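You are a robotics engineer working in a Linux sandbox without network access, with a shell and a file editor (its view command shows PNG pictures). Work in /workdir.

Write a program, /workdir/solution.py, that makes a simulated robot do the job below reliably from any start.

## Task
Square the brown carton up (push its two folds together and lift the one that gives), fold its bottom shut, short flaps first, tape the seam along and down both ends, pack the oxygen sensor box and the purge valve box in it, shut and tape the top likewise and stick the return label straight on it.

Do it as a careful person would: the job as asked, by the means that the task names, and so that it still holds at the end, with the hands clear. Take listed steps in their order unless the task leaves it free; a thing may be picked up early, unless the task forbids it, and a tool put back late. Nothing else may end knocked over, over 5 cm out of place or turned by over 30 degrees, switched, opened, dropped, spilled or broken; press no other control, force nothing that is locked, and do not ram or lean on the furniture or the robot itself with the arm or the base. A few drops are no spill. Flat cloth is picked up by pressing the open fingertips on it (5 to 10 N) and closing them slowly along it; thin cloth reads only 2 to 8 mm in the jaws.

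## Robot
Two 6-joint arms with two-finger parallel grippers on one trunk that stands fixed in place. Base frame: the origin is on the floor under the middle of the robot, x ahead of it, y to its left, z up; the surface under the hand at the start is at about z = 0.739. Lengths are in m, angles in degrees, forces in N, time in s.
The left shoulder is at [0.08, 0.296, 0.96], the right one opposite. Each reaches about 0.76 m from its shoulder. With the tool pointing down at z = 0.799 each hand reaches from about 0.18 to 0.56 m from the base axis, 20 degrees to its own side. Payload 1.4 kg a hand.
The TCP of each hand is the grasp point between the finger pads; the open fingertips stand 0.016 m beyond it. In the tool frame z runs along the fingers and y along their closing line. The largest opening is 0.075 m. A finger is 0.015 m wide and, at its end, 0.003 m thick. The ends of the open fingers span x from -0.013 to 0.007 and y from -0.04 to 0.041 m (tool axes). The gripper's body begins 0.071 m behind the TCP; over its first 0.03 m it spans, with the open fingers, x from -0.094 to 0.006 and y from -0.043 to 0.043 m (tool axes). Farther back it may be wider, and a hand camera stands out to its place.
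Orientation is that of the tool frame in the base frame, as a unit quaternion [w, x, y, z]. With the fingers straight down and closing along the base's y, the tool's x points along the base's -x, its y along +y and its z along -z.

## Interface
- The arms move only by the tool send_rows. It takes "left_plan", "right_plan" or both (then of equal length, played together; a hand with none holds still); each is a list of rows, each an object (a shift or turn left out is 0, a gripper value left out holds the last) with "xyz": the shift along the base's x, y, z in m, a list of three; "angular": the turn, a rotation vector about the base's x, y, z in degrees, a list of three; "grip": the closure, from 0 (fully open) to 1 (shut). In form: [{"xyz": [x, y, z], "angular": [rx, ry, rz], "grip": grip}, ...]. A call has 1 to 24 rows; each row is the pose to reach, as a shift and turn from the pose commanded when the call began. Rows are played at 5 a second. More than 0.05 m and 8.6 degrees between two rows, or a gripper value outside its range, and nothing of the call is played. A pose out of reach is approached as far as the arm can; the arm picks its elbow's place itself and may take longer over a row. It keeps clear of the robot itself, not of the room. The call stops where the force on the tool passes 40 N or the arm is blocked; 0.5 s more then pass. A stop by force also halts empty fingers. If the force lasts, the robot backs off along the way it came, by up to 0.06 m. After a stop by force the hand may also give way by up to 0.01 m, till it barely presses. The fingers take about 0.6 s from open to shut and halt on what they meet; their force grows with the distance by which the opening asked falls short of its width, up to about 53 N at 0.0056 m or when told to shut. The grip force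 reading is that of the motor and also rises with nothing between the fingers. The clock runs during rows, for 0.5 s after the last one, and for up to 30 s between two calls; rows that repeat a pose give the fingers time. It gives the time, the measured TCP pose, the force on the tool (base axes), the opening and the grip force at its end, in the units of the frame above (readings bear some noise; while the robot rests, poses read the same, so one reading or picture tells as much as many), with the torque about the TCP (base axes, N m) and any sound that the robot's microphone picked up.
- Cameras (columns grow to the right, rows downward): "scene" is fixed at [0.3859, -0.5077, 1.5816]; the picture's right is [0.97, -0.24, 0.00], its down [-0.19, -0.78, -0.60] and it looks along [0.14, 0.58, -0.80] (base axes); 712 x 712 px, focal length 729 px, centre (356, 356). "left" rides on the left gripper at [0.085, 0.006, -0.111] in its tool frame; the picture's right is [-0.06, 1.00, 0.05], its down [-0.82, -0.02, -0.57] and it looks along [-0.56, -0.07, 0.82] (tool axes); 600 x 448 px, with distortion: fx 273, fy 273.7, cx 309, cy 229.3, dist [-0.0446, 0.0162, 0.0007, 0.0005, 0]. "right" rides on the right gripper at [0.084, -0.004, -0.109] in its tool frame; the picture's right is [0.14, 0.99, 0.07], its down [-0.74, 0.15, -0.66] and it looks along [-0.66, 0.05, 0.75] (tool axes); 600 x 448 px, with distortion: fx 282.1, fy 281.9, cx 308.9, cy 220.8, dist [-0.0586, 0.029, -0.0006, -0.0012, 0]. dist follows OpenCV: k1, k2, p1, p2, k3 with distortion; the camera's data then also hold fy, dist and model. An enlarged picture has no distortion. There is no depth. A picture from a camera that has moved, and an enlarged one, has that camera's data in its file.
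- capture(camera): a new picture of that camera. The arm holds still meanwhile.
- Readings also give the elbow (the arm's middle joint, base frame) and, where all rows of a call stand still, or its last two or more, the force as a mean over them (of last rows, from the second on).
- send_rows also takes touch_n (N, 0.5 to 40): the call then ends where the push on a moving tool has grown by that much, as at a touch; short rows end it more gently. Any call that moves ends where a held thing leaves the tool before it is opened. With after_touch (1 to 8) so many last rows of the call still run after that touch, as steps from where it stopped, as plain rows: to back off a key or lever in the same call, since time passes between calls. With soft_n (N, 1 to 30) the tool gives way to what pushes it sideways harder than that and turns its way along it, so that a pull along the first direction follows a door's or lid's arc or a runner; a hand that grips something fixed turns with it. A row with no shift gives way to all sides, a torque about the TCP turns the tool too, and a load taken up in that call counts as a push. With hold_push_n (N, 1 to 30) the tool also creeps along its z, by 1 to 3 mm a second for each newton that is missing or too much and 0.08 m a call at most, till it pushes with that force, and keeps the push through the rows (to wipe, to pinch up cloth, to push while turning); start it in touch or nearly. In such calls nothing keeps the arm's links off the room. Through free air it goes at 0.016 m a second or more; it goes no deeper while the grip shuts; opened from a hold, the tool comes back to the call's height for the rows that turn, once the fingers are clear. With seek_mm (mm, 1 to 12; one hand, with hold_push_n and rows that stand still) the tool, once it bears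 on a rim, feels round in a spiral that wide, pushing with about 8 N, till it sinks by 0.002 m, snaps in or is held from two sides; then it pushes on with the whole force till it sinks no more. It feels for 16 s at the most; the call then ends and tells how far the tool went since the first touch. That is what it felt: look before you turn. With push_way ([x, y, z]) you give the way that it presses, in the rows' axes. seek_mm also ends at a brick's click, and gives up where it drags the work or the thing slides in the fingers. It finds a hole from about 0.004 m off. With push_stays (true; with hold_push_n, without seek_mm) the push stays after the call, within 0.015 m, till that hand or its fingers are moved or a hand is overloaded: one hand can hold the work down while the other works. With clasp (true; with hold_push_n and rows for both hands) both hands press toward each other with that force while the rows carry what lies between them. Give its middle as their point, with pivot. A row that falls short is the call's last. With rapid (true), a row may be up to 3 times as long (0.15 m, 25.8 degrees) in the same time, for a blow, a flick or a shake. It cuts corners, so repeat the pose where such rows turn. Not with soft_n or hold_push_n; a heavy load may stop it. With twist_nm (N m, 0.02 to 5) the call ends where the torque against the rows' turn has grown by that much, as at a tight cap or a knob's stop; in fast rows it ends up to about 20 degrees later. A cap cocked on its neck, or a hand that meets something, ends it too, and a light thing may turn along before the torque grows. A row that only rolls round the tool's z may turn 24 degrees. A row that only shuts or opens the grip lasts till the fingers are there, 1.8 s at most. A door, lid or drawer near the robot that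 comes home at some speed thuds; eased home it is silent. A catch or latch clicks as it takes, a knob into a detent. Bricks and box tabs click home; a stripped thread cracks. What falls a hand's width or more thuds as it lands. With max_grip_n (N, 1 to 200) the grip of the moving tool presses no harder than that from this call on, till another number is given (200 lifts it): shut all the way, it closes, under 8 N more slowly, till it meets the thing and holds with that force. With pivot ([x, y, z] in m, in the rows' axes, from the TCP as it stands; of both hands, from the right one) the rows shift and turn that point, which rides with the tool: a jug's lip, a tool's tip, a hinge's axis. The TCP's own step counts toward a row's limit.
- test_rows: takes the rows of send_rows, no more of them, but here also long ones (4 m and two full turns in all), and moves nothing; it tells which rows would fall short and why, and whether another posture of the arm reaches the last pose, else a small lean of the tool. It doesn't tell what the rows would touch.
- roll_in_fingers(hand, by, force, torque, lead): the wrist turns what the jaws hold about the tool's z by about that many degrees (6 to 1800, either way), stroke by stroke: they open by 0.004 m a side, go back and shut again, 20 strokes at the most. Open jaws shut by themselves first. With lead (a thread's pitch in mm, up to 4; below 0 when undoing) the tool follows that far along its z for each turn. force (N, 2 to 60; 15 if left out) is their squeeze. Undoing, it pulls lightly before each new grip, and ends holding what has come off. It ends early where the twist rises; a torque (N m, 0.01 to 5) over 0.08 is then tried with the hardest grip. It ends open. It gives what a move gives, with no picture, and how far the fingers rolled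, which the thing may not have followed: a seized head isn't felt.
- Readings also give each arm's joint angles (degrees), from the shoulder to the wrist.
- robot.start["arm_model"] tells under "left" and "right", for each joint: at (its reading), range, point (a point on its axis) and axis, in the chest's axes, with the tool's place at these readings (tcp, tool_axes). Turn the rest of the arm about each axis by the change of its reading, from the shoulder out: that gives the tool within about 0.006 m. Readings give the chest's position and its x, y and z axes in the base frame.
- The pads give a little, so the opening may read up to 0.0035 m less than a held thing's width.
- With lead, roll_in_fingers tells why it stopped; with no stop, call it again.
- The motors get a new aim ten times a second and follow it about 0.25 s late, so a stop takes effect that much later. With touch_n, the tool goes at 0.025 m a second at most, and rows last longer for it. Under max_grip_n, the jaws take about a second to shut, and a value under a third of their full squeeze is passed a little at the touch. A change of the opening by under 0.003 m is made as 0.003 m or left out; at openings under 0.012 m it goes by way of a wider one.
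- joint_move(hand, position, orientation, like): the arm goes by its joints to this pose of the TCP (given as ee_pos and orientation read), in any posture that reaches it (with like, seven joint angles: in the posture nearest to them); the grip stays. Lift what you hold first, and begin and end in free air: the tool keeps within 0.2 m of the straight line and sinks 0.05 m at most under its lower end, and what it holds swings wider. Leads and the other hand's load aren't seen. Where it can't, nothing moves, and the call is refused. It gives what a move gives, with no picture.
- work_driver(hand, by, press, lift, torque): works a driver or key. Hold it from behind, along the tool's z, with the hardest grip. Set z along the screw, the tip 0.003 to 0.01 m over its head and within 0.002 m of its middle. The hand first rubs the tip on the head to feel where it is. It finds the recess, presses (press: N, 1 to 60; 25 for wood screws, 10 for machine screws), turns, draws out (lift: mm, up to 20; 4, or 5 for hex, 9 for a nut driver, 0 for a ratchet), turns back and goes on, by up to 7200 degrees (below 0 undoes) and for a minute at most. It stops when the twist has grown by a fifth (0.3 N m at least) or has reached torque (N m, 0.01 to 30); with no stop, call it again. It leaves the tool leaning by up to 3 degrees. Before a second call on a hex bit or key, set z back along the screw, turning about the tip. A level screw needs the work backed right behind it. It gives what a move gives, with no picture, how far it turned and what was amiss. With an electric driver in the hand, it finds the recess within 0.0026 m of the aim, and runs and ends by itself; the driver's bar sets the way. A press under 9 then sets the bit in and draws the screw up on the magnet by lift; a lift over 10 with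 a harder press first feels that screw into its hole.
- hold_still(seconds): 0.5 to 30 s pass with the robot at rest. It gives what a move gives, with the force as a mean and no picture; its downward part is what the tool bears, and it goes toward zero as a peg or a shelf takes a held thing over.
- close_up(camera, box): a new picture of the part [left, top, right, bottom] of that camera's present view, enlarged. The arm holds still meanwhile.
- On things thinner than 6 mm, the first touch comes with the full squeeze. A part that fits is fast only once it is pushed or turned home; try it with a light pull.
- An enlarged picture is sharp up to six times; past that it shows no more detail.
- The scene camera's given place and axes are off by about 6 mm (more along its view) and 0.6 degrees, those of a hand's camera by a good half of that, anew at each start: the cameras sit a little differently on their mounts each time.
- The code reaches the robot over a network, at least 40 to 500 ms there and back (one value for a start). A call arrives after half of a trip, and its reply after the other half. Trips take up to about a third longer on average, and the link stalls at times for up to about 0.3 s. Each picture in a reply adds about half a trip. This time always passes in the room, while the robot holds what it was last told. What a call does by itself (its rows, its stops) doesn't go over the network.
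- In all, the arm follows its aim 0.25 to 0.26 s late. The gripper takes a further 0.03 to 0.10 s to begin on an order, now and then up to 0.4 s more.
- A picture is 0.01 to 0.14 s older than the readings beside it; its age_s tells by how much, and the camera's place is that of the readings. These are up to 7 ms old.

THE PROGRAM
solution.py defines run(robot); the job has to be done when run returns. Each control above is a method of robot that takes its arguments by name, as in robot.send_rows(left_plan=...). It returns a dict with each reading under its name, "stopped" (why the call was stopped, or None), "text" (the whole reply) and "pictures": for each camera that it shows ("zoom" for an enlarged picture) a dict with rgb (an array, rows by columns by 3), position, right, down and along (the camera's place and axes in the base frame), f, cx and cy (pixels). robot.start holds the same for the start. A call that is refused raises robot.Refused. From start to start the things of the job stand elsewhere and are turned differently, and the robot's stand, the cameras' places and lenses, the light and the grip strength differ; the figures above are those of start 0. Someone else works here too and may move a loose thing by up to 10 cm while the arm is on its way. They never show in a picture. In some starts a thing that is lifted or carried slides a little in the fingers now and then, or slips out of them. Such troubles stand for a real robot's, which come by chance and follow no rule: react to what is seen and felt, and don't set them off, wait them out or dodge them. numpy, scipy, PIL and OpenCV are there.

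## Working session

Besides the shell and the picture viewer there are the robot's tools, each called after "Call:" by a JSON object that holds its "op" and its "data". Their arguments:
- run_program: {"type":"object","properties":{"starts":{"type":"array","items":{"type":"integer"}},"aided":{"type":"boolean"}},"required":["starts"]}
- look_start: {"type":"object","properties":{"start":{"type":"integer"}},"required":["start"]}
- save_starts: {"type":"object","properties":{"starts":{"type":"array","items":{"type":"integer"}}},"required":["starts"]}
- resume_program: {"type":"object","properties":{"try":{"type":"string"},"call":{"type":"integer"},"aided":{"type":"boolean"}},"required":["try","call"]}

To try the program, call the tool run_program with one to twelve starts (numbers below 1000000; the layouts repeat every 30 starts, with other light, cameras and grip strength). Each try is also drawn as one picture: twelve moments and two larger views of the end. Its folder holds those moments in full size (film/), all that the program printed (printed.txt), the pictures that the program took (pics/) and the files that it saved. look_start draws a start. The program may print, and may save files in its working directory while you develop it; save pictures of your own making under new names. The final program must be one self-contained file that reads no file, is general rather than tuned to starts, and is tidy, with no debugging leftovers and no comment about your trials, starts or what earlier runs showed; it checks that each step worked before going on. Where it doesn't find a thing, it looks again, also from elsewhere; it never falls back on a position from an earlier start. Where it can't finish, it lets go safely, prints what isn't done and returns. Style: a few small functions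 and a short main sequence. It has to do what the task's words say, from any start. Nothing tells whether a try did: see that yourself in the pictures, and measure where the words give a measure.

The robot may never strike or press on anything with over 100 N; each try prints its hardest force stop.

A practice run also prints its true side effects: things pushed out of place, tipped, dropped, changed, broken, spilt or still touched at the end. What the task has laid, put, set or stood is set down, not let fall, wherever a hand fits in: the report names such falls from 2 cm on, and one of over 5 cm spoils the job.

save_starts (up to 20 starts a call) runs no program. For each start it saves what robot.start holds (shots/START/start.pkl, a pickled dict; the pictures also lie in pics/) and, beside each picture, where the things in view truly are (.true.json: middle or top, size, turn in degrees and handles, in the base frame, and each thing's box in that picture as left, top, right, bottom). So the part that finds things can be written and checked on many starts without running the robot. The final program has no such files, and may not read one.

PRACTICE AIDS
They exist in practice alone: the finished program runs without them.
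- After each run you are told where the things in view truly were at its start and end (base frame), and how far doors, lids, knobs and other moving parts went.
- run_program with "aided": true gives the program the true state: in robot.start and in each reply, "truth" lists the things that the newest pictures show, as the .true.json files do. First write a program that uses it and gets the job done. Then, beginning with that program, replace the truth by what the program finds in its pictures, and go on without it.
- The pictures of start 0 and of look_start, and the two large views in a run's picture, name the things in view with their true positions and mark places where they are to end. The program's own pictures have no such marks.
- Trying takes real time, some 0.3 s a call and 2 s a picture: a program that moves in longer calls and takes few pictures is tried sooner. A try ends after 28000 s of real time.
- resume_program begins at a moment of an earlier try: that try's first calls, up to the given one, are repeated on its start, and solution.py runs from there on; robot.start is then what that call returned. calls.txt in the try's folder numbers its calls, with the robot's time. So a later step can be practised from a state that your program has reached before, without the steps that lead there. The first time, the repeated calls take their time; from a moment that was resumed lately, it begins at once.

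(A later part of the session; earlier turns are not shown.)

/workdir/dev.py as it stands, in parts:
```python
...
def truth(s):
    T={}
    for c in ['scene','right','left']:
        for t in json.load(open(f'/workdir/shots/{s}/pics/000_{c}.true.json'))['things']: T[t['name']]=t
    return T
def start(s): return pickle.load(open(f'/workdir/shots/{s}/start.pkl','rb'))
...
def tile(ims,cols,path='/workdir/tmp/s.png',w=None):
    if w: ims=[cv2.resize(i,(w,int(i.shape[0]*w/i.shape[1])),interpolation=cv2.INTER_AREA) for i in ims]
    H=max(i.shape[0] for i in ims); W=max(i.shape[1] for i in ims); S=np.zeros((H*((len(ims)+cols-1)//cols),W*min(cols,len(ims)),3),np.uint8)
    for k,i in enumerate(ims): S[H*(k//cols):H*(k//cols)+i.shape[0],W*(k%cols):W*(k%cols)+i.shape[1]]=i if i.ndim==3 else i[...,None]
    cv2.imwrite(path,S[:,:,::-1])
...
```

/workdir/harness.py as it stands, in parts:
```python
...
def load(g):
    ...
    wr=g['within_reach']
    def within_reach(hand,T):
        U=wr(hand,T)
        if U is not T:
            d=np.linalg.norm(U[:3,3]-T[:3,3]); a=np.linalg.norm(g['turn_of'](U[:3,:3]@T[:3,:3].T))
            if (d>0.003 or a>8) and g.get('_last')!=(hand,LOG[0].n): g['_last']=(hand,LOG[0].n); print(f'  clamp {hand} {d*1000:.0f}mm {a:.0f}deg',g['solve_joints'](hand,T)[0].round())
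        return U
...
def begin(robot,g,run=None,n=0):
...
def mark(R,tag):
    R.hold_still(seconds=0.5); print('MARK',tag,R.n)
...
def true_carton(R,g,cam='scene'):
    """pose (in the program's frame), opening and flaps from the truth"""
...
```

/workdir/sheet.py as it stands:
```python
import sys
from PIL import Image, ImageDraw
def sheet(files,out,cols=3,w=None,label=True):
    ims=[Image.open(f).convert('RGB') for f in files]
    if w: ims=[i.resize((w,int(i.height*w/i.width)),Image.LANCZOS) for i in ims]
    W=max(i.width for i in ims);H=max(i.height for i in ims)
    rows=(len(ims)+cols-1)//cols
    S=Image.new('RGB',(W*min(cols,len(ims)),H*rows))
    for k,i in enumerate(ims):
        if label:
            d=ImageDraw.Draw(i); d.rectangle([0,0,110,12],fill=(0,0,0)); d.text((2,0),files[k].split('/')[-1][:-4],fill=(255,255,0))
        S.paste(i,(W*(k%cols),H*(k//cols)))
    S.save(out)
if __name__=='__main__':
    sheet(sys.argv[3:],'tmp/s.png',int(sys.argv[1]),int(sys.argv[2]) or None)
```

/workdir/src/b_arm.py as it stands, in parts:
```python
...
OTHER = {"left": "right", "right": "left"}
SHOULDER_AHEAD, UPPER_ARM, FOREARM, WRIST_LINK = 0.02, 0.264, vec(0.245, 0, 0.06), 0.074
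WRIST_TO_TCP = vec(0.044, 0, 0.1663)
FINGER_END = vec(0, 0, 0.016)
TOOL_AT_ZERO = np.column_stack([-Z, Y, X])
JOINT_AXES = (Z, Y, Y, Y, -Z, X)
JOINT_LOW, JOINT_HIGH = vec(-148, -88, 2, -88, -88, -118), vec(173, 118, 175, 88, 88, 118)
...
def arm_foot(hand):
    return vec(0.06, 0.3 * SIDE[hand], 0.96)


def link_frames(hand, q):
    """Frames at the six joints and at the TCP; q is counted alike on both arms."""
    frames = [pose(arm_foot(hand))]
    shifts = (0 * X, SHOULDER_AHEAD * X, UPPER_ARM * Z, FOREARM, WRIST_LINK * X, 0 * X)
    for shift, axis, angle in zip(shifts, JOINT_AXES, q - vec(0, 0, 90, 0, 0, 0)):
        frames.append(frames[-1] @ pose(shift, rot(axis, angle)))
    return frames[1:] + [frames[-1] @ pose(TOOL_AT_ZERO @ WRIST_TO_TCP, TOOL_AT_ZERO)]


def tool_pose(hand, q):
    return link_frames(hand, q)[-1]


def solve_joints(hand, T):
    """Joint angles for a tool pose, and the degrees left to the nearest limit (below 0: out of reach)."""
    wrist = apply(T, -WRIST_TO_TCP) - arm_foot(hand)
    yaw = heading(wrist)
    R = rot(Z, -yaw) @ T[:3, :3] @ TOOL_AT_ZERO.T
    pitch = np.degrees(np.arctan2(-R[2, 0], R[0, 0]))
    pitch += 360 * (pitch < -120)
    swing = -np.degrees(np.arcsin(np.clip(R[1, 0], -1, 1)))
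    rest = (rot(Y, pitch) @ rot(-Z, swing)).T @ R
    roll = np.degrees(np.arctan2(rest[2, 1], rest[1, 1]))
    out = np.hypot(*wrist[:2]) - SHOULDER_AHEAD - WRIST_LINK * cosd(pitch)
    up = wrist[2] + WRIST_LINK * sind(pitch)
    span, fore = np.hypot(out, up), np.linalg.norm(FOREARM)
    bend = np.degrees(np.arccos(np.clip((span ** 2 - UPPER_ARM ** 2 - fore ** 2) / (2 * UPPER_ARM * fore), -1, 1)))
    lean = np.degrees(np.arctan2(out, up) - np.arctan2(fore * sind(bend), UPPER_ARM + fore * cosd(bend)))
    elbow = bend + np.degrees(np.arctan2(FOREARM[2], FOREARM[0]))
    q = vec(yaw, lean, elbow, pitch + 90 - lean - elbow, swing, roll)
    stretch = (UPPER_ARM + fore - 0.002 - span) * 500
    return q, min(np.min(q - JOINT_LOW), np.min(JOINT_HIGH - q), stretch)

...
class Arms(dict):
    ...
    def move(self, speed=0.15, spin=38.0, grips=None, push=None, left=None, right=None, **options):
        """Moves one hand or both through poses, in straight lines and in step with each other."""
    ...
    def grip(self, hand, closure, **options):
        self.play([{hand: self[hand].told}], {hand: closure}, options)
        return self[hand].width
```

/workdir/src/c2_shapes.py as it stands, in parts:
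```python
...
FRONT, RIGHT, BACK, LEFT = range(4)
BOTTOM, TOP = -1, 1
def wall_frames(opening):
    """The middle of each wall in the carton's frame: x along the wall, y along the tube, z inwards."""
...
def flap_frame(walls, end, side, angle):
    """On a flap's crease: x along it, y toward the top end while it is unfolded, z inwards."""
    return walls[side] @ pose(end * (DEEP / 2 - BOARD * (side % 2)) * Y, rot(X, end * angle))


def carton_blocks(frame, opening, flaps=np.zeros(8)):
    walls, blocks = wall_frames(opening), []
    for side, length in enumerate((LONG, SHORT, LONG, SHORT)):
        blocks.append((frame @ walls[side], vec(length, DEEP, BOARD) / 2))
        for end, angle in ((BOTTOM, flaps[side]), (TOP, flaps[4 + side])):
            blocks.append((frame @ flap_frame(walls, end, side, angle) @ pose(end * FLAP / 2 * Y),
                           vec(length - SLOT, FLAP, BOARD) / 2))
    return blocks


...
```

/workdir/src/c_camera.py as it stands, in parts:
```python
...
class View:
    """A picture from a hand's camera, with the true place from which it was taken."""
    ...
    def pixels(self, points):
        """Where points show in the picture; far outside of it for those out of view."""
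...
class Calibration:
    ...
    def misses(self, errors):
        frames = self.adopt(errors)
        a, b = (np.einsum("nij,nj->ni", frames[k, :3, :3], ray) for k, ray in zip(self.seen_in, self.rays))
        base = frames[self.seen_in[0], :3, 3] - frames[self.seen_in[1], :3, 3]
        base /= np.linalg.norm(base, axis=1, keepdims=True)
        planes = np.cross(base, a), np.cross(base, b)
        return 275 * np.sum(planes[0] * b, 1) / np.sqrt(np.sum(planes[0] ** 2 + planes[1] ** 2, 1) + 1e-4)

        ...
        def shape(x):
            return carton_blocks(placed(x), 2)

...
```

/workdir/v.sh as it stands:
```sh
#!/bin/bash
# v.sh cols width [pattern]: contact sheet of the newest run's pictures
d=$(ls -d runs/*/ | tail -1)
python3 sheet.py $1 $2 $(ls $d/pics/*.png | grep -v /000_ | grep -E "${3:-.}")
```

View /workdir/tmp/s.png

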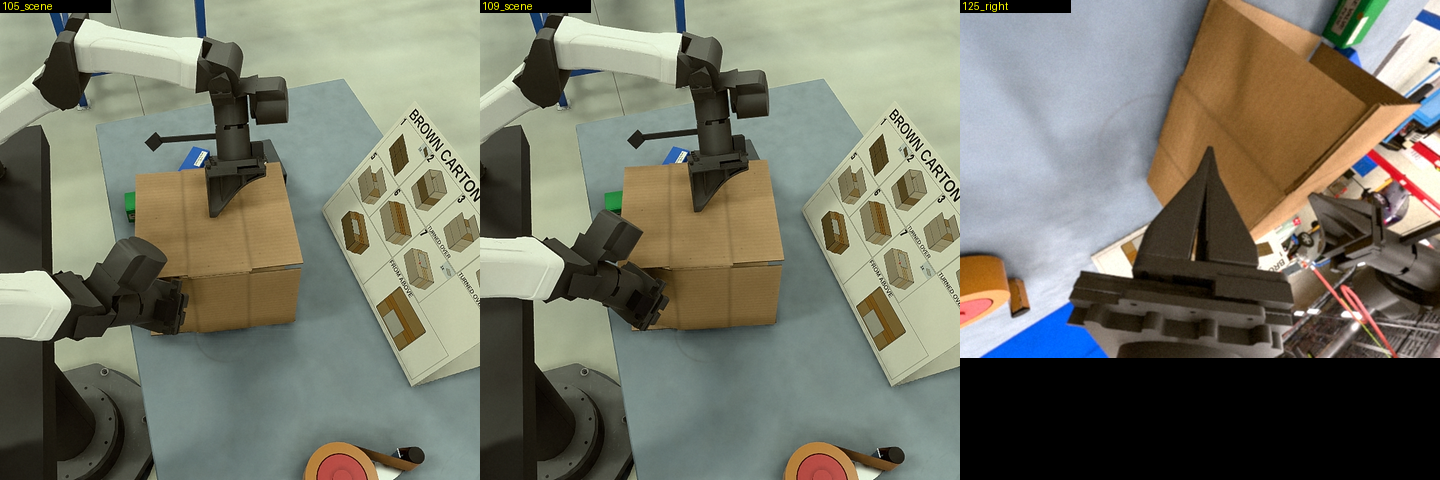

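```bash
cd /workdir && cat > src/a_geom.py <<'EOF'
import numpy as np
import cv2
from scipy.optimize import least_squares
from scipy.spatial.transform import Rotation

HANDS = ("left", "right")
X, Y, Z = np.eye(3)


class Failed(Exception):
    """A step of the job could not be done."""


# ------------------------------------- geometry (for single items and for stacks)

def vec(*values):
    return np.stack(np.broadcast_arrays(*values), axis=-1).astype(float)


def length(v):
    return np.linalg.norm(v, axis=-1)


def unit(v):
    return np.asarray(v, float) / length(v)[..., None]


def sind(degrees):
    return np.sin(np.radians(degrees))


def cosd(degrees):
    return np.cos(np.radians(degrees))


def angle_of(y, x):
    return np.degrees(np.arctan2(y, x))


def heading(v):
    return angle_of(v[..., 1], v[..., 0])


def wrap(degrees, period=360.0):
    return (degrees + period / 2) % period - period / 2


def from_turn(turn):
    turn = np.radians(np.asarray(turn, float))
    return Rotation.from_rotvec(turn.reshape(-1, 3)).as_matrix().reshape(turn.shape + (3,))


def turn_of(R):
    return np.degrees(Rotation.from_matrix(R.reshape(-1, 3, 3)).as_rotvec()).reshape(R.shape[:-1])


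def rot(axis, degrees):
    return from_turn(unit(axis) * np.asarray(degrees, float)[..., None])


def pose(p=(0, 0, 0), R=np.eye(3)):
    T = np.zeros(np.broadcast_shapes(np.shape(p)[:-1], R.shape[:-2]) + (4, 4))
    T[..., :3, :3], T[..., :3, 3], T[..., 3, 3] = R, p, 1
    return T


def turned(axis, degrees):
    return pose(R=rot(axis, degrees))


def inv(T):
    return np.linalg.inv(T)


def apply(T, points):
    """One pose on any points, or a stack of poses on one point."""
    return np.asarray(points, float) @ np.swapaxes(T[..., :3, :3], -1, -2) + T[..., :3, 3]


def shifted(T, shift):
    return pose(shift) @ T


def difference(T, origin):
    return np.r_[T[:3, 3] - origin[:3, 3], turn_of(T[:3, :3] @ origin[:3, :3].T)]


def blend(A, B, share):
    step = share * difference(B, A)
    return pose(A[:3, 3] + step[:3], from_turn(step[3:]) @ A[:3, :3])


def aim(fingers, camera_side):
    """Tool axes with z along `fingers` and x as near to `camera_side` as that allows."""
    y = unit(np.cross(fingers, camera_side))
    z = np.broadcast_to(unit(fingers), y.shape)
    return np.stack([np.cross(y, z), y, z], axis=-1)


def fit(misses, start, spread, scales, guess=None):
    """Least squares that shrug off outliers, coarse to fine; `spread` tells how far `start` may be off."""
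    x, spread = np.array(start if guess is None else guess, float), np.asarray(spread, float)
    for scale in scales:
        miss = misses(x)
        slope = np.column_stack([(misses(x + step) - miss) * 1e3 for step in np.diag(spread * 1e-3)])
        weight = 1 / (scale ** 2 + miss ** 2)
        normal = slope.T @ (slope * weight[:, None]) + np.eye(len(x))
        x -= spread * np.linalg.solve(normal, slope.T @ (miss * weight) + (x - start) / spread)
    return x


def search(cost, low, high, count=300, rounds=7):
    """The values between two bounds that cost least: tried at random, then ever closer around the best."""
    dice, low, high = np.random.default_rng(0), np.array(low, float), np.array(high, float)
    tried = dice.uniform(low, high, (2 * count, len(low)))
    for k in range(rounds):
        costs = cost(tried)
        best = tried[np.argsort(costs)[:12]]
        scatter = dice.normal(size=(count, len(low))) * (high - low) * 0.14 * 0.65 ** k * dice.uniform(0.3, 1, (count, 1))
        tried = np.r_[best, np.clip(best[dice.integers(12, size=count)] + scatter, low, high)]
    return best[0], costs.min()
EOF
python3 - <<'EOF'
s=open('/workdir/src/b_arm.py').read()
a=s.index("def link_frames"); b=s.index("def within_reach")
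s=s[:a]+'''def link_frames(hand, q):
    """Frames at the six joints and at the TCP; q is counted alike on both arms."""
    frames = [pose(arm_foot(hand))]
    shifts = (0 * X, SHOULDER_AHEAD * X, UPPER_ARM * Z, FOREARM, WRIST_LINK * X, 0 * X)
    for shift, axis, angle in zip(shifts, JOINT_AXES, np.moveaxis(q - vec(0, 0, 90, 0, 0, 0), -1, 0)):
        frames.append(frames[-1] @ pose(shift, rot(axis, angle)))
    return frames[1:] + [frames[-1] @ pose(TOOL_AT_ZERO @ WRIST_TO_TCP, TOOL_AT_ZERO)]


def tool_pose(hand, q):
    return link_frames(hand, q)[-1]


def solve_joints(hand, T):
    """Joint angles for a tool pose, and the degrees left to the nearest limit (below 0: out of reach)."""
    wrist = apply(T, -WRIST_TO_TCP) - arm_foot(hand)
    yaw = heading(wrist)
    R = rot(Z, -yaw) @ T[..., :3, :3] @ TOOL_AT_ZERO.T
    pitch = wrap(angle_of(-R[..., 2, 0], R[..., 0, 0]) - 60) + 60
    swing = -np.degrees(np.arcsin(np.clip(R[..., 1, 0], -1, 1)))
    roll = angle_of(-R[..., 1, 2], R[..., 1, 1])
    out = length(wrist[..., :2]) - SHOULDER_AHEAD - WRIST_LINK * cosd(pitch)
    up = wrist[..., 2] + WRIST_LINK * sind(pitch)
    span, fore = np.hypot(out, up), length(FOREARM)
    bend = np.degrees(np.arccos(np.clip((span ** 2 - UPPER_ARM ** 2 - fore ** 2) / (2 * UPPER_ARM * fore), -1, 1)))
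    lean = angle_of(out, up) - angle_of(fore * sind(bend), UPPER_ARM + fore * cosd(bend))
    elbow = bend + angle_of(FOREARM[2], FOREARM[0])
    q = vec(yaw, lean, elbow, pitch + 90 - lean - elbow, swing, roll)
    return q, np.minimum(np.minimum(q - JOINT_LOW, JOINT_HIGH - q).min(-1), (UPPER_ARM + fore - 0.002 - span) * 500)


'''+s[b:]
s=s.replace("np.linalg.norm(","length(")
open('/workdir/src/b_arm.py','w').write(s)
s=open('/workdir/src/c2_shapes.py').read()
s=s.replace("side, length in","side, span in").replace("vec(length,","vec(span,").replace("vec(length -","vec(span -")
open('/workdir/src/c2_shapes.py','w').write(s)
EOF
cat > src/f_plan.py <<'EOF'


# ------------------------------------------------------------------ planning

FINGER_BALLS = ((0, 0.011, 0.003), (0.001, -0.001, 0.005), (-0.013, -0.001, 0.005), (0, -0.015, 0.006), (-0.013, -0.015, 0.006),
                (-0.026, -0.015, 0.006), (-0.002, -0.03, 0.009), (-0.021, -0.03, 0.009), (-0.04, -0.03, 0.009),
                (-0.006, -0.05, 0.014), (-0.035, -0.05, 0.014), (-0.064, -0.05, 0.014))
LINK_BALLS = {6: [(x, y, -0.074, 0.02) for x in (-0.012, -0.044, -0.076) for y in (-0.029, 0, 0.029)]
              + [(-0.044, 0, z, 0.033) for z in (-0.11, -0.14, -0.172)]
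              + [(x, 0, -0.122, 0.01) for x in (0, 0.02, 0.04, 0.06)] + [(0.088, 0, -0.119, 0.022)],
              3: [(0.074, 0, 0.07, 0.038), (0.03, 0, 0.05, 0.035), (0, 0, 0, 0.045)],
              2: [(x, 0, 0.06, 0.04) for x in (0.06, 0.11, 0.16, 0.2)] + [(0, 0, 0, 0.055)],
              1: [(0, 0, z, 0.05) for z in (0, 0.07, 0.14, 0.2)]}
TRUNK = [(pose((0, 0, 0.88)), vec(0.15, 0.42, 0.04)), (pose((0, 0, 0.45)), vec(0.08, 0.08, 0.45))]


def arm_balls(hand, q, width, held=()):
    """The arm as balls: their middles and radii. The fingers' come first, from their ends on."""
    frames = link_frames(hand, q)
    fingers = [(x, side * (width / 2 + 0.8 * r), z, r) for x, z, r in FINGER_BALLS for side in (-1, 1)]
    groups = [(6, fingers)] + list(LINK_BALLS.items()) + [(6, held)] * (len(held) > 0)
    middles = [np.array(balls)[:, :3] @ np.swapaxes(frames[link][..., :3, :3], -1, -2) + frames[link][..., None, :3, 3]
               for link, balls in groups]
    return np.concatenate(middles, axis=-2), np.concatenate([np.array(balls)[:, 3] for _, balls in groups])


def gaps(middles, radii, blocks, balls=None):
    """How far each ball is from the nearest of the blocks and of the other balls."""
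    points = middles.reshape(-1, 3).T.astype(np.float32)
    nearest = np.ones(points.shape[1], np.float32)
    for T, half in blocks:
        back = inv(T).astype(np.float32)
        out = abs(back[:3, :3] @ points + back[:3, 3:]) - half.astype(np.float32)[:, None]
        nearest = np.minimum(nearest, np.sqrt(np.sum(np.maximum(out, 0) ** 2, 0)) + np.minimum(out.max(0), 0))
    if balls is not None:
        others, sizes = (a[balls[1] > 0.008].astype(np.float32) for a in balls)
        squares = np.sum(others ** 2, 1)[:, None] - 2 * others @ points + np.sum(points ** 2, 0)
        nearest = np.minimum(nearest, np.min(np.sqrt(abs(squares)) - sizes[:, None], 0))
    return nearest.reshape(middles.shape[:-1]) - radii


def risk(hand, T, blocks, balls=None, width=0.0, held=(), touching=6):
    """0 for poses that are well within reach and clear; 1 where a joint is at its limit or the arm touches."""
    q, spare = solve_joints(hand, T)
    middles, radii = arm_balls(hand, q, width, held)
    lack = np.maximum(0, 1 - gaps(middles, radii, blocks + TRUNK, balls) / np.clip(radii, 0.005, 0.022))[..., touching:]
    return np.maximum(0, 1.3 - spare / 10) ** 2 + lack.max(-1) ** 2 + 0.02 * np.sum(lack ** 2, -1)


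def leaning(lean_x, lean_y, roll):
    """Tool axes: fingers down and camera toward the robot, rolled, then the fingers' ends swung along x and y."""
    return from_turn(vec(lean_y, -lean_x, 0)) @ rot(Z, roll) @ aim(-Z, -X)


def fingertip(point, R):
    return pose(point - R @ FINGER_END, R)


def plan_stroke(hand, points, scenes, balls=None, wish=None, width=0.0, turn=45):
    """Poses that lead the fingertips along points; scenes gives the blocks to keep clear of at some of them."""
    shares = np.linspace(-1, 1, len(points))

    def poses(x, k):
        return fingertip(points[k], leaning(*(x[..., :3] + shares[k] * x[..., 3:]).T))

    def cost(x):
        stops = {k: poses(x, k) for k in scenes}
        return sum(risk(hand, T, scenes[k], balls, width) + (wish(T, k) if wish else 0) for k, T in stops.items()) \
            + np.sum((x[:, 3:] / 150) ** 2, 1)

    x, worst = search(cost, (-40, -100, -170, -turn, -turn, -turn), (100, 100, 170, turn, turn, turn))
    return [poses(x, k) for k in range(len(points))], worst


def plan_way(hand, start, goal, blocks, balls, width, held=()):
    """Joint postures that lead through free air from one pose to another."""
    a, b = solve_joints(hand, start)[0], solve_joints(hand, goal)[0]
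    shares = np.linspace(0, 1, int(np.clip(abs(b - a).max() / 5, 10, 24)))[1:-1, None]

    def way(x):
        return a + shares * (b - a) + np.sin(np.pi * shares) * x[..., None, :6] + np.sin(2 * np.pi * shares) * x[..., None, 6:]

    def cost(x):
        T = tool_pose(hand, way(x))
        ends = np.broadcast_to([start[:3, 3], goal[:3, 3]], (len(x), 2, 3))
        strides = length(np.diff(np.concatenate([ends[:, :1], T[..., :3, 3], ends[:, 1:]], 1), axis=1))
        return risk(hand, T, blocks, balls, width, held, 0).max(1) + np.sum((x / 120) ** 2, 1) + 20 * np.sum(strides ** 2, 1) / 10

    x = np.zeros(12)
    if risk(hand, tool_pose(hand, way(x)), blocks, balls, width, held, 0).max() > 0.25:
        bound = vec(40, 45, 45, 45, 45, 45, 15, 18, 18, 20, 20, 20)
        x = search(cost, -bound, bound, 120)[0]
    T = tool_pose(hand, way(x))
    return list(T) + [goal], risk(hand, T, blocks, balls, width, held, 0).max()
EOF
cat >> harness.py <<'EOF'
def true_blocks(R,g,skip=()):
    W=R.mem['W']; z=R.mem['C'][2,3]; pose,rot,vec=g['pose'],g['rot'],g['vec']
    B=[(pose((0.75,-0.2,z-0.05)),vec(0.5,1,0.05))]
    for n in ('oxygen sensor box','purge valve box','label feeder','return label','red tape gun'):
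        if n in R.truth and n not in skip: t=R.truth[n]; B.append((W@pose(t['centre'],rot([0,0,1],t['yaw'])),np.array(t['size'])/2))
    return B
EOF
cat > exp.py <<'EOF'
# helpers for experiments; exec'd into solution globals
import time,pickle
from harness import state,mark
def tip(p,R): return pose(vec(*p)-R@FINGER_END,R)
def other(A,h): o=A[OTHER[h]]; return arm_balls(o.hand,solve_joints(o.hand,o.goal)[0],o.width)
def fat(blocks,d=0.008): return [(T,h+d) for T,h in blocks]
def go(A,h,T,blocks,held=(),**k):
    way,r=plan_way(h,A[h].goal,T,blocks,other(A,h),A[h].width,held)
    if r>0.7: print('  way risk',h,round(float(r),2))
    return A.move(0.22,40,**{h:way},**k)
EOF
cat > solution.py <<'EOF'
import sys; sys.path.insert(0,'/workdir')
import harness,dev; harness.load(globals()); exec(open('/workdir/exp.py').read())
def run(robot):
    R,A=harness.begin(robot,globals(),'019_start0',74); C=R.mem['C']
    A.move(left=shifted(A['left'].goal,[-0.05,0.03,0.08]),right=shifted(A['right'].goal,[0,0,0.17]))
    C,th,fl=harness.true_carton(R,globals()); env=harness.true_blocks(R,globals())
    def rep(tag):
        K,th,fl=harness.true_carton(R,globals()); print(R.n,tag,'th',th,fl[:4],'moved',(difference(inv(C)@K,np.eye(4))*[1000,1000,1000,1,1,1]).round()[[0,1,5]],A['right'].force); return K,th,fl
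    RL=aim([sind(35),0,-cosd(35)],-Y)
    A.move(left=[shifted(A['left'].goal,[0,0.05,0.17]),C@tip((0.0,0,0.22),RL)])
    A.move(0.04,left=C@tip((0.0,0,0.177),RL)); A.move(left=A['left'].goal,push=dict(left=-10*Z)); K,th,fl=rep('held')
    for side,angles in ((RIGHT,(45,90,115,140)),(BACK,(45,90,110))):
      for a1 in angles:
        an=np.linspace(fl[side]-25,a1,12); P=[apply(K@flap_frame(wall_frames(th),BOTTOM,side,a),(0.0,-0.06,-0.005)) for a in an]
        sc={k:env+carton_blocks(K,th,np.where(np.arange(8)==side,max(an[k],fl[side]),fl)) for k in (0,4,8,11)}
        path,c=plan_stroke('right',P,sc,other(A,'right')); print('  cost',round(c,2),solve_joints('right',path[-1])[0].round())
        go(A,'right',path[0],sc[0]); A.move(0.08,right=path); rep(a1)
        A.move(0.08,right=path[::-1]); K,th,fl=rep('back')
    mark(R,'short'); R.capture(camera='right')
EOF
grep -c . runs/019_start0/calls.txt; tail -2 runs/019_start0/calls.txt | cut -c1-150
```

```text
74
73 140.4 s send_rows
74 140.5 s capture
```

Call:
{"op": "resume_program", "data": {"try": "019_start0", "call": 74, "aided": true}}

```text
start 0: the program ran to its end; ended at 236 s after 45 calls; force stops 0; side effects: ship carton back is still touched; picture: runs/021_start0/film.png
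truly, at the start (base frame, m): brown carton middle [0.465, -0.003, 0.741], turned -92.0 degrees; oxygen sensor box middle [0.473, 0.309, 0.757], turned 55.0 degrees; brown carton inside top [0.42, -0.001, 0.827], turned -92.0 degrees; purge valve box middle [0.351, 0.18, 0.76], turned -25.0 degrees; return label middle [0.58, 0.249, 0.814], turned -88.0 degrees; brown carton front bottom flap middle [0.371, 0.001, 0.741], turned to 0.0 degrees (shut 90.0, open 0.0); brown carton left bottom flap middle [0.376, 0.036, 0.748], turned to 0.0 degrees (shut 90.0, open 0.0); brown carton back bottom flap middle [0.364, -0.168, 0.751], turned to 0.0 degrees (shut 90.0, open 0.0); brown carton right bottom flap middle [0.366, -0.204, 0.744], turned to -0.0 degrees (shut 90.0, open 0.0); brown carton left wall middle [0.466, 0.033, 0.748], turned to 2.0 degrees (shut 90.0, open 0.0); brown carton back wall middle [0.458, -0.172, 0.751], turned to 178.0 degrees (shut 90.0, open 0.0); brown carton right wall middle [0.456, -0.208, 0.744], turned to 2.0 degrees (shut 90.0, open 0.0); brown carton left top flap middle [0.556, 0.029, 0.748], turned to 0.0 degrees (shut 90.0, open 0.0); brown carton front top flap middle [0.558, -0.006, 0.741], turned to 0.0 degrees (shut 90.0, open 0.0); brown carton back top flap middle [0.551, -0.176, 0.751], turned to 0.0 degrees (shut 90.0, open 0.0); label feeder middle [0.606, 0.25, 0.776], turned -88.0 degrees
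truly, at the end (base frame, m): brown carton middle [0.509, 0.038, 0.744], turned -76.0 degrees; oxygen sensor box middle [0.473, 0.309, 0.757], turned 55.0 degrees; purge valve box middle [0.357, 0.227, 0.76], turned -2.0 degrees; brown carton back wall middle [0.498, 0.033, 0.917], turned to 90.9 degrees (shut 90.0, open 0.0); brown carton back bottom flap middle [0.407, 0.01, 0.91], turned to 1.2 degrees (shut 90.0, open 0.0); brown carton back top flap middle [0.589, 0.057, 0.924], turned to -1.1 degrees (shut 90.0, open 0.0); brown carton right bottom flap middle [0.463, -0.059, 0.827], turned to 68.5 degrees (shut 90.0, open 0.0); brown carton right wall middle [0.534, -0.082, 0.831], turned to 89.1 degrees (shut 90.0, open 0.0); brown carton left bottom flap middle [0.386, 0.131, 0.825], turned to 0.0 degrees (shut 90.0, open 0.0); brown carton right top flap middle [0.621, -0.06, 0.837], turned to 0.0 degrees (shut 90.0, open 0.0); brown carton front bottom flap middle [0.418, 0.015, 0.741], turned to 3.8 degrees (shut 90.0, open 0.0); brown carton front top flap middle [0.599, 0.062, 0.751], turned to 1.1 degrees (shut 90.0, open 0.0); label feeder middle [0.606, 0.25, 0.776], turned -88.0 degrees; leaflet middle [0.837, -0.071, 0.872], turned -88.0 degrees
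truly, parts that move: brown carton front bottom flap turns from 90 (shut) to 0 (open) degrees: 0 at the start, 0 to 4.7 on the way, 3.8 at the end; brown carton left bottom flap turns from 90 (shut) to 0 (open) degrees: 0 at the start, 0 to 1.2 on the way, 0 at the end; brown carton back bottom flap turns from 90 (shut) to 0 (open) degrees: 0 at the start, -19.9 to 11.4 on the way, 1.2 at the end; brown carton right bottom flap turns from 90 (shut) to 0 (open) degrees: -0 at the start, -1.3 to 131.1 on the way, 68.5 at the end; brown carton left wall turns from 90 (shut) to 0 (open) degrees: 2 at the start, 2 to 2 on the way, 2 at the end; brown carton back wall turns from 90 (shut) to 0 (open) degrees: 178 at the start, 86 to 178 on the way, 90.9 at the end; brown carton right wall turns from 90 (shut) to 0 (open) degrees: 2 at the start, 2 to 94.1 on the way, 89.1 at the end; brown carton left top flap turns from 90 (shut) to 0 (open) degrees: 0 at the start, 0 to 0 on the way, 0 at the end
80 held th 91.7 [ 0.7 -1.3 -1.2  1.3] moved [-0. -0.  0.] [-0.6  0.2 -1.7]
  cost 8.63 [ 20.  33. 149. -69. -43.  30.]
  way risk right 2.17
84 45 th 94.0 [ 0.4 25.3 -1.2  1.3] moved [-2.  2. -2.] [-4.9 -5.1  1.9]
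86 back th 94.0 [ 0.4  9.6 -1.2  1.3] moved [-2.  2. -2.] [-0.9  1.  -2.1]
  cost 8.65 [  61.   41.  119.   -9.   51. -103.]
  way risk right 2.16
90 90 th 92.5 [ 0.  58.6 -1.1  1.3] moved [-10.  15.   1.] [-5.3 -3.2  2. ]
92 back th 92.4 [ 0.  28.  -1.1  1.3] moved [-10.  15.   1.] [ 2.   1.9 -1.9]
  cost 8.64 [ 58.  57. 113. -54.  64. -87.]
  way risk right 2.16
95 115 th 91.1 [ 0.  97.9 -1.1  1.3] moved [-12.  21.   4.] [-6.  -0.9  1.6]
97 back th 91.1 [ 0.  49.4 -1.1  1.3] moved [-12.  21.   4.] [ 1.   2.3 -1.6]
  cost 8.66 [  51.   58.  120.  -72.   50. -102.]
  way risk right 2.16
100 140 th 90.8 [  0.  131.1  -1.1   1.3] moved [-12.  22.   4.] [-3.9  0.   3.3]
102 back th 90.8 [ 0.  68.7 -1.1  1.3] moved [-12.  21.   4.] [ 0.7  2.1 -2.1]
  cost 8.63 [ 60.  27. 134. -41.  26. -78.]
  way risk right 2.16
105 45 th 91.9 [ 1.1 68.6 11.4  1.2] moved [-20.  40.  20.] [-3.7 -2.3  5.2]
107 back th 91.3 [ 2.8 68.6 -0.4  1.2] moved [-20.  40.  20.] [-0.4  0.3 -1.3]
  cost 8.63 [ 57.  39. 114. -35.  50. -15.]
  way risk right 2.16
110 90 th 92.3 [ 0.  68.9  9.5  1.2] moved [-20.  44.  19.] [-9.4 -2.9 11. ]
112 back th 90.5 [ 4.7 68.6  0.6  1.2] moved [-20.  42.  19.] [ 1.9  2.9 -2.7]
  cost 8.63 [ 54.  39. 116. -31.  33. -82.]
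  way risk right 2.16
115 110 th 92.3 [ 0.  68.7  5.9  1.2] moved [-20.  56.  14.] [-7.7 -2.4  9.1]
117 back th 89.1 [ 3.8 68.5  1.2  0. ] moved [-22.  34.  21.] [ 0.2 -0.4 -1.8]
MARK short 118
```

```bash
cd /workdir && sed -i 's/1: \[(0, 0, z, 0.05) for z in (0, 0.07, 0.14, 0.2)\]/1: [(0, 0, z, 0.05) for z in (0.12, 0.2)]/' src/f_plan.py && cat > solution.py <<'EOF'
import sys; sys.path.insert(0,'/workdir')
import harness,dev; harness.load(globals()); exec(open('/workdir/exp.py').read())
def run(robot):
    R,A=harness.begin(robot,globals(),'017_start0',25); C=R.mem['C']; W=R.mem['W']
    g=R.truth['red tape gun']; print(g); G=W@pose(g['centre'],rot(Z,g['yaw'])); out=[]
    env=harness.true_blocks(R,globals())
    M=View(A,'right').mount
    for target,d,r in (((0.09,-0.02,0),(0,0,1),0.26),((-0.06,-0.02,0),(0,0,1),0.26),((0.1,-0.03,0),(-0.6,-1,0.7),0.24),((0.1,-0.03,0),(0.2,1,0.7),0.24)):
        P=apply(G,target); cam=P+r*G[:3,:3]@unit(d)
        def T(x): return pose(cam,leaning(*x.T))@pose(-M[:3,3])
        x,c=search(lambda x:risk('right',T(x),env,other(A,'right'),touching=0)+8*(1-(T(x)@M)[:,:3,2]@unit(P-cam)),(-60,-120,-170),(120,120,170)); print(c)
        go(A,'right',T(x),env); v=View(A,'right'); p=v.pixels(P); z=R.close_up(camera='right',box=[int(a) for a in (p[0]-100,p[1]-80,p[0]+100,p[1]+80)])['pictures']['zoom']
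        z['frame']=v.tool@inv(A['right'].read)@pose(z['position'],np.column_stack([z['right'],z['down'],z['along']])); z['frame']=v.frame@inv(v.tool@v.mount)@z['frame']; out.append(z)
    pickle.dump((out,G),open('zoom.pkl','wb'))
EOF
```

```text
(no output)
```

Call:
{"op": "resume_program", "data": {"try": "017_start0", "call": 25, "aided": true}}

```text
start 0: the program ran to its end; ended at 63 s after 14 calls; force stops 0; side effects: none; picture: runs/022_start0/film.png
truly, at the start (base frame, m): brown carton middle [0.465, -0.003, 0.741], turned -92.0 degrees; oxygen sensor box middle [0.473, 0.309, 0.757], turned 55.0 degrees; brown carton inside top [0.42, -0.001, 0.827], turned -92.0 degrees; purge valve box middle [0.351, 0.18, 0.76], turned -25.0 degrees; return label middle [0.58, 0.249, 0.814], turned -88.0 degrees; brown carton front bottom flap middle [0.371, 0.001, 0.741], turned to 0.0 degrees (shut 90.0, open 0.0); brown carton left bottom flap middle [0.376, 0.036, 0.748], turned to 0.0 degrees (shut 90.0, open 0.0); brown carton back bottom flap middle [0.364, -0.168, 0.751], turned to 0.0 degrees (shut 90.0, open 0.0); brown carton right bottom flap middle [0.366, -0.204, 0.744], turned to -0.0 degrees (shut 90.0, open 0.0); brown carton left wall middle [0.466, 0.033, 0.748], turned to 2.0 degrees (shut 90.0, open 0.0); brown carton back wall middle [0.458, -0.172, 0.751], turned to 178.0 degrees (shut 90.0, open 0.0); brown carton right wall middle [0.456, -0.208, 0.744], turned to 2.0 degrees (shut 90.0, open 0.0); brown carton left top flap middle [0.556, 0.029, 0.748], turned to 0.0 degrees (shut 90.0, open 0.0); brown carton front top flap middle [0.558, -0.006, 0.741], turned to 0.0 degrees (shut 90.0, open 0.0); brown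 carton back top flap middle [0.551, -0.176, 0.751], turned to 0.0 degrees (shut 90.0, open 0.0); label feeder middle [0.606, 0.25, 0.776], turned -88.0 degrees
truly, at the end (base frame, m): brown carton middle [0.465, -0.003, 0.741], turned -92.0 degrees; oxygen sensor box middle [0.473, 0.309, 0.757], turned 55.0 degrees; brown carton inside top [0.42, -0.001, 0.827], turned -92.0 degrees; purge valve box middle [0.351, 0.18, 0.76], turned -25.0 degrees; return label middle [0.58, 0.249, 0.814], turned -88.0 degrees; red tape gun middle [0.543, -0.431, 0.768], turned 33.0 degrees; brown carton right top flap middle [0.546, -0.211, 0.744], turned to -0.0 degrees (shut 90.0, open 0.0); brown carton back top flap middle [0.551, -0.176, 0.751], turned to 0.0 degrees (shut 90.0, open 0.0); brown carton right wall middle [0.456, -0.208, 0.744], turned to 2.0 degrees (shut 90.0, open 0.0); brown carton back wall middle [0.458, -0.172, 0.751], turned to 178.0 degrees (shut 90.0, open 0.0); brown carton right bottom flap middle [0.366, -0.204, 0.744], turned to -0.0 degrees (shut 90.0, open 0.0); brown carton back bottom flap middle [0.364, -0.168, 0.751], turned to 0.0 degrees (shut 90.0, open 0.0); brown carton left bottom flap middle [0.376, 0.036, 0.748], turned to 0.0 degrees (shut 90.0, open 0.0); brown carton front top flap middle [0.558, -0.006, 0.741], turned to 0.0 degrees (shut 90.0, open 0.0); leaflet middle [0.837, -0.071, 0.872], turned -88.0 degrees; brown carton front bottom flap middle [0.371, 0.001, 0.741], turned to 0.0 degrees (shut 90.0, open 0.0)
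truly, parts that move: brown carton front bottom flap turns from 90 (shut) to 0 (open) degrees: 0 at the start, 0 to 0 on the way, 0 at the end; brown carton left bottom flap turns from 90 (shut) to 0 (open) degrees: 0 at the start, 0 to 0 on the way, 0 at the end; brown carton back bottom flap turns from 90 (shut) to 0 (open) degrees: 0 at the start, 0 to 0 on the way, 0 at the end; brown carton right bottom flap turns from 90 (shut) to 0 (open) degrees: -0 at the start, -0 to -0 on the way, -0 at the end; brown carton left wall turns from 90 (shut) to 0 (open) degrees: 2 at the start, 2 to 2 on the way, 2 at the end; brown carton back wall turns from 90 (shut) to 0 (open) degrees: 178 at the start, 178 to 178 on the way, 178 at the end; brown carton right wall turns from 90 (shut) to 0 (open) degrees: 2 at the start, 2 to 2 on the way, 2 at the end; brown carton left top flap turns from 90 (shut) to 0 (open) degrees: 0 at the start, 0 to 0 on the way, 0 at the end
{'name': 'red tape gun', 'centre': [0.543, -0.431, 0.768], 'size': [0.307, 0.125, 0.058], 'yaw': 33.0, 'tilt': 0, 'foot_top_z': [0.739, 0.797], 'handles': [[0.473, -0.495, 0.768]]}
0.20497860135178053
6.824995268495115e-06
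0.596354643989716
9.956442556102729e-05
```

```bash
cd /workdir && ./v.sh 2 720 zoom
```

```text
(no output)
```

View /workdir/tmp/s.png

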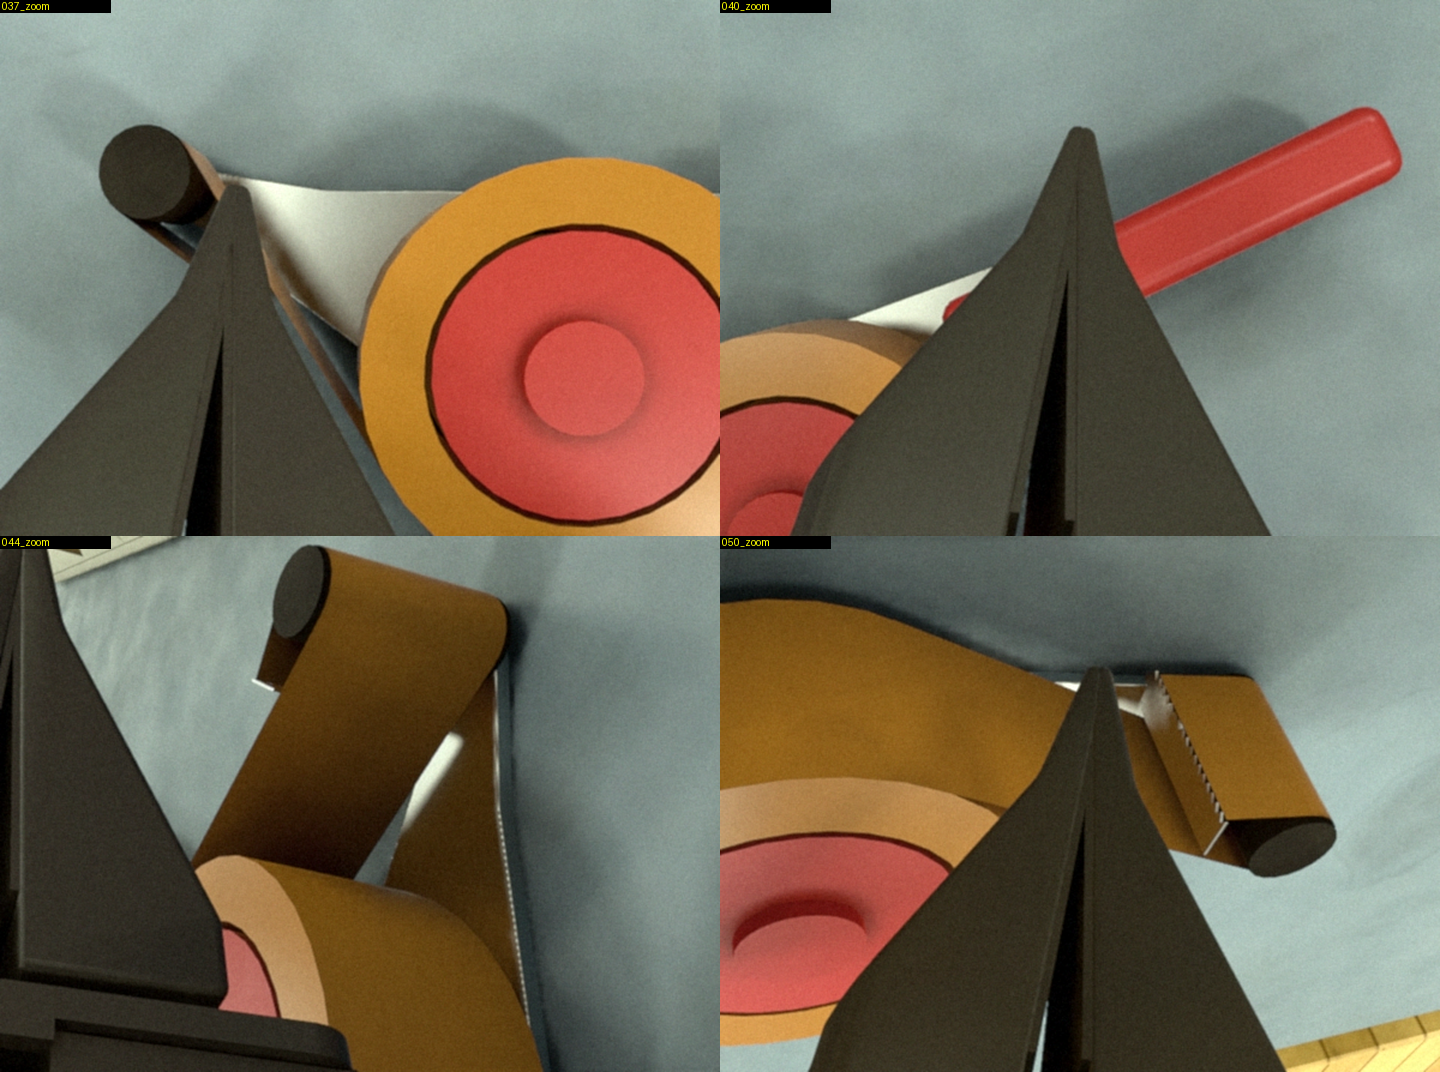

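```bash
cd /workdir && cat > tmp/t.py <<'EOF'
import sys,time,pickle; sys.path.insert(0,'/workdir')
import harness,dev; harness.load(globals())
Zs,G=pickle.load(open('runs/022_start0/zoom.pkl','rb'))
def ray(k,u,v):
    z=Zs[k]; s=z['rgb'].shape[1]/720; u=(u-720*(k%2))*s; v=(v-536*(k//2))*s
    F=inv(G)@z['frame']; return F[:3,3],F[:3,:3]@unit([(u-z['cx'])/z['f'],(v-z['cy'])/z['f'],1])
def tri(*obs):
    A=0;b=0
    for o in obs: p,d=ray(*o); M=np.eye(3)-np.outer(d,d); A=A+M; b=b+M@p
    x=np.linalg.solve(A,b); return (x*1000).round(1),[round(1000*float(length(np.cross(x-ray(*o)[0],ray(*o)[1]))),1) for o in obs]
def at(z,*o): p,d=ray(*o); return ((p+d*(z/1000-p[2])/d[2])*1000).round(1)
print('roller top',tri((0,144,172),(2,301,591),(3,1291,848)))
print('hub top',tri((0,584,379),(3,857,938)))
print('blade tip top',tri((2,254,681),(3,1226,822)))
ims=[]
for k in (0,1):
  for zz in ((0.027,-0.027),(0.012,))[k]:
    z=Zs[k]; F=inv(z['frame'])@G
    xs,ys=np.meshgrid(np.arange(-0.02,0.17,0.00025) if k==0 else np.arange(-0.17,0.02,0.00025),np.arange(0.05,-0.075,-0.00025)); P=apply(F,vec(xs,ys,zz))
    im=cv2.remap(np.ascontiguousarray(z['rgb']),(P[...,0]/P[...,2]*z['f']+z['cx']).astype('f4'),(P[...,1]/P[...,2]*z['f']+z['cy']).astype('f4'),1)
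    im[::40,::4]=255; im[::4,::40]=255; im[200,::2]=(0,0,255); im[::2,80 if k==0 else 680]=(0,0,255); ims.append(im)
dev.tile([ims[2],ims[0]],2,w=700)
for z in (26,):
    print('roller',at(z,3,1291,848),'blade tip',at(z,3,1226,822),'blade root',at(z,3,1204,854),'roller rim',at(z,3,1336,832),at(z,3,1246,866))
EOF
python3 tmp/t.py
```

```text
roller top (array([143.3, -51.7,  24.7]), [0.9, 0.7, 0.6])
hub top (array([44.6,  7. , 29.2]), [4.9, 4.9])
blade tip top (array([131.4, -26.2,  24.1]), [0.4, 0.4])
roller [142.8 -50.2  26. ] blade tip [131.8 -23.3  26. ] blade root [123.3 -32.8  26. ] roller rim [154.8 -52.9  26. ] [130.7 -48.5  26. ]
```

View /workdir/tmp/s.png

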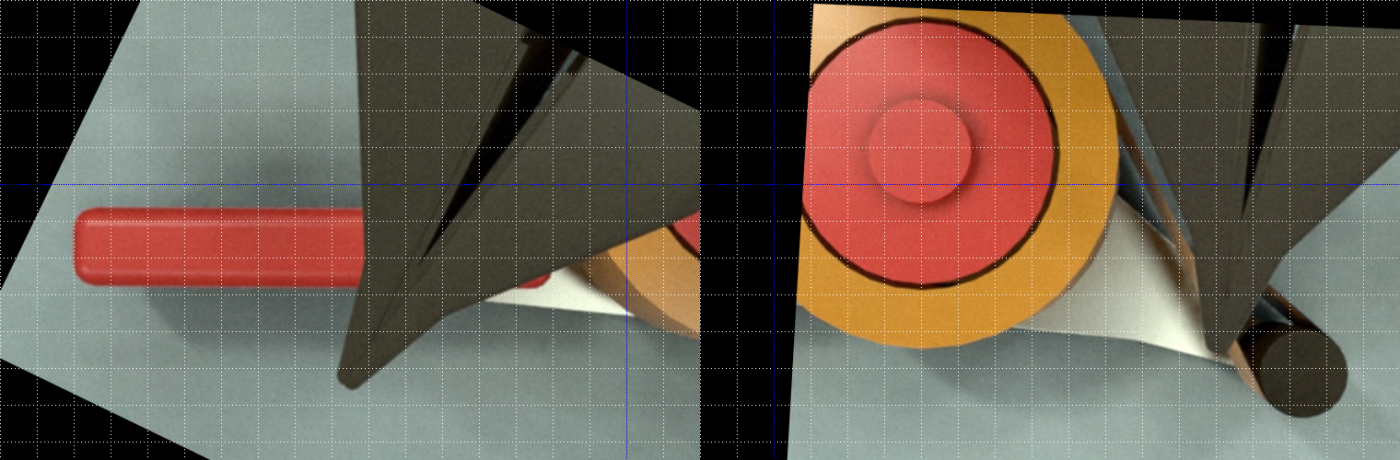

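```bash
cd /workdir && cat >> exp.py <<'EOF'
ROLLER=vec(0.1425,-0.051,0)
def gun_at(p,forward,raise_):
    f=unit(forward); Rg=np.column_stack([f,Z,np.cross(f,Z)])@rot(Z,-raise_)
    return pose(p,Rg)@pose(-ROLLER)
def look_from(A,h,cam,P,env,M):
    def T(x): return pose(cam,leaning(*x.T))@pose(-M[:3,3])
    x,c=search(lambda x:risk(h,T(x),env,other(A,h),touching=0)+8*(1-((T(x)@M)[:,:3,:3]@unit([0,-0.42,1]))@unit(P-cam)),(-60,-120,-170),(120,120,170))
    if c>0.5: print('  look cost',c)
    go(A,h,T(x),env)
def zoom(R,A,h,P,half=70):
    v=View(A,h); p=np.clip(v.pixels(P),half,(600-half,448-half)); return R.close_up(camera=h,box=[int(a) for a in (p[0]-half,p[1]-half*.75,p[0]+half,p[1]+half*.75)])
EOF
cat > solution.py <<'EOF'
import sys; sys.path.insert(0,'/workdir')
import harness,dev; harness.load(globals()); exec(open('/workdir/exp.py').read())
def run(robot):
    R,A=harness.begin(robot,globals(),'017_start0',25); C=R.mem['C']; W=R.mem['W']
    g=R.truth['red tape gun']; G=W@pose(g['centre'],rot(Z,g['yaw'])); env=harness.true_blocks(R,globals()); z=C[2,3]
    M=View(A,'left').mount
    H=tip((-0.04,-0.0175,-0.014),aim([sind(40),0,-cosd(40)],-X))
    go(A,'right',shifted(G@H,0.08*Z),env,grips=dict(right=0.3)); A.move(0.08,right=G@H); print('w',A.grip('right',1)); R.capture(camera='right')
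    def rep(tag):
        zoom(R,A,'left',apply(A['right'].at()@inv(H),ROLLER)+0.02*X); g=R.fresh.get('red tape gun',{})
        print(R.n,tag,'roller',(apply(A['right'].at()@inv(H),ROLLER)-z*Z).round(3),A['right'].force,A['right'].width,'slip',g and (apply(H@inv(A['right'].at())@W,g['centre'])*1000).round(),[ (n,t) for n,t in R.fresh.items() if 'tape' in n and 'gun' not in n], [l for l in A.reply['text'].split('\n') if 'sound' in l or 'hear' in l])
    A.move(0.08,right=shifted(G@H,0.14*Z))
    def Q(x,h,a): T=gun_at(vec(x,-0.2,z+0.025+h),X,a)@H; return T
    print(solve_joints('right',Q(.55,0,50)))
    A.move(right=Q(0.55,0.05,50))
    look_from(A,'left',vec(0.47,0.04,z+0.2),vec(0.5,-0.2,z+0.03),env,M); rep('over'); mark(R,'gun')
    A.move(0.04,right=Q(0.55,0,50)); A.move(right=Q(0.55,0,50),push=dict(right=-6*Z)); rep('press')
    for x in (0.52,0.47,0.42):
        A.move(0.04,right=Q(x,0,50),push=dict(right=-6*Z)); rep(x)
    mark(R,'laid')
    A.move(0.04,right=Q(0.39,0.03,50)); rep('lift')
EOF
```

```text
(no output)
```

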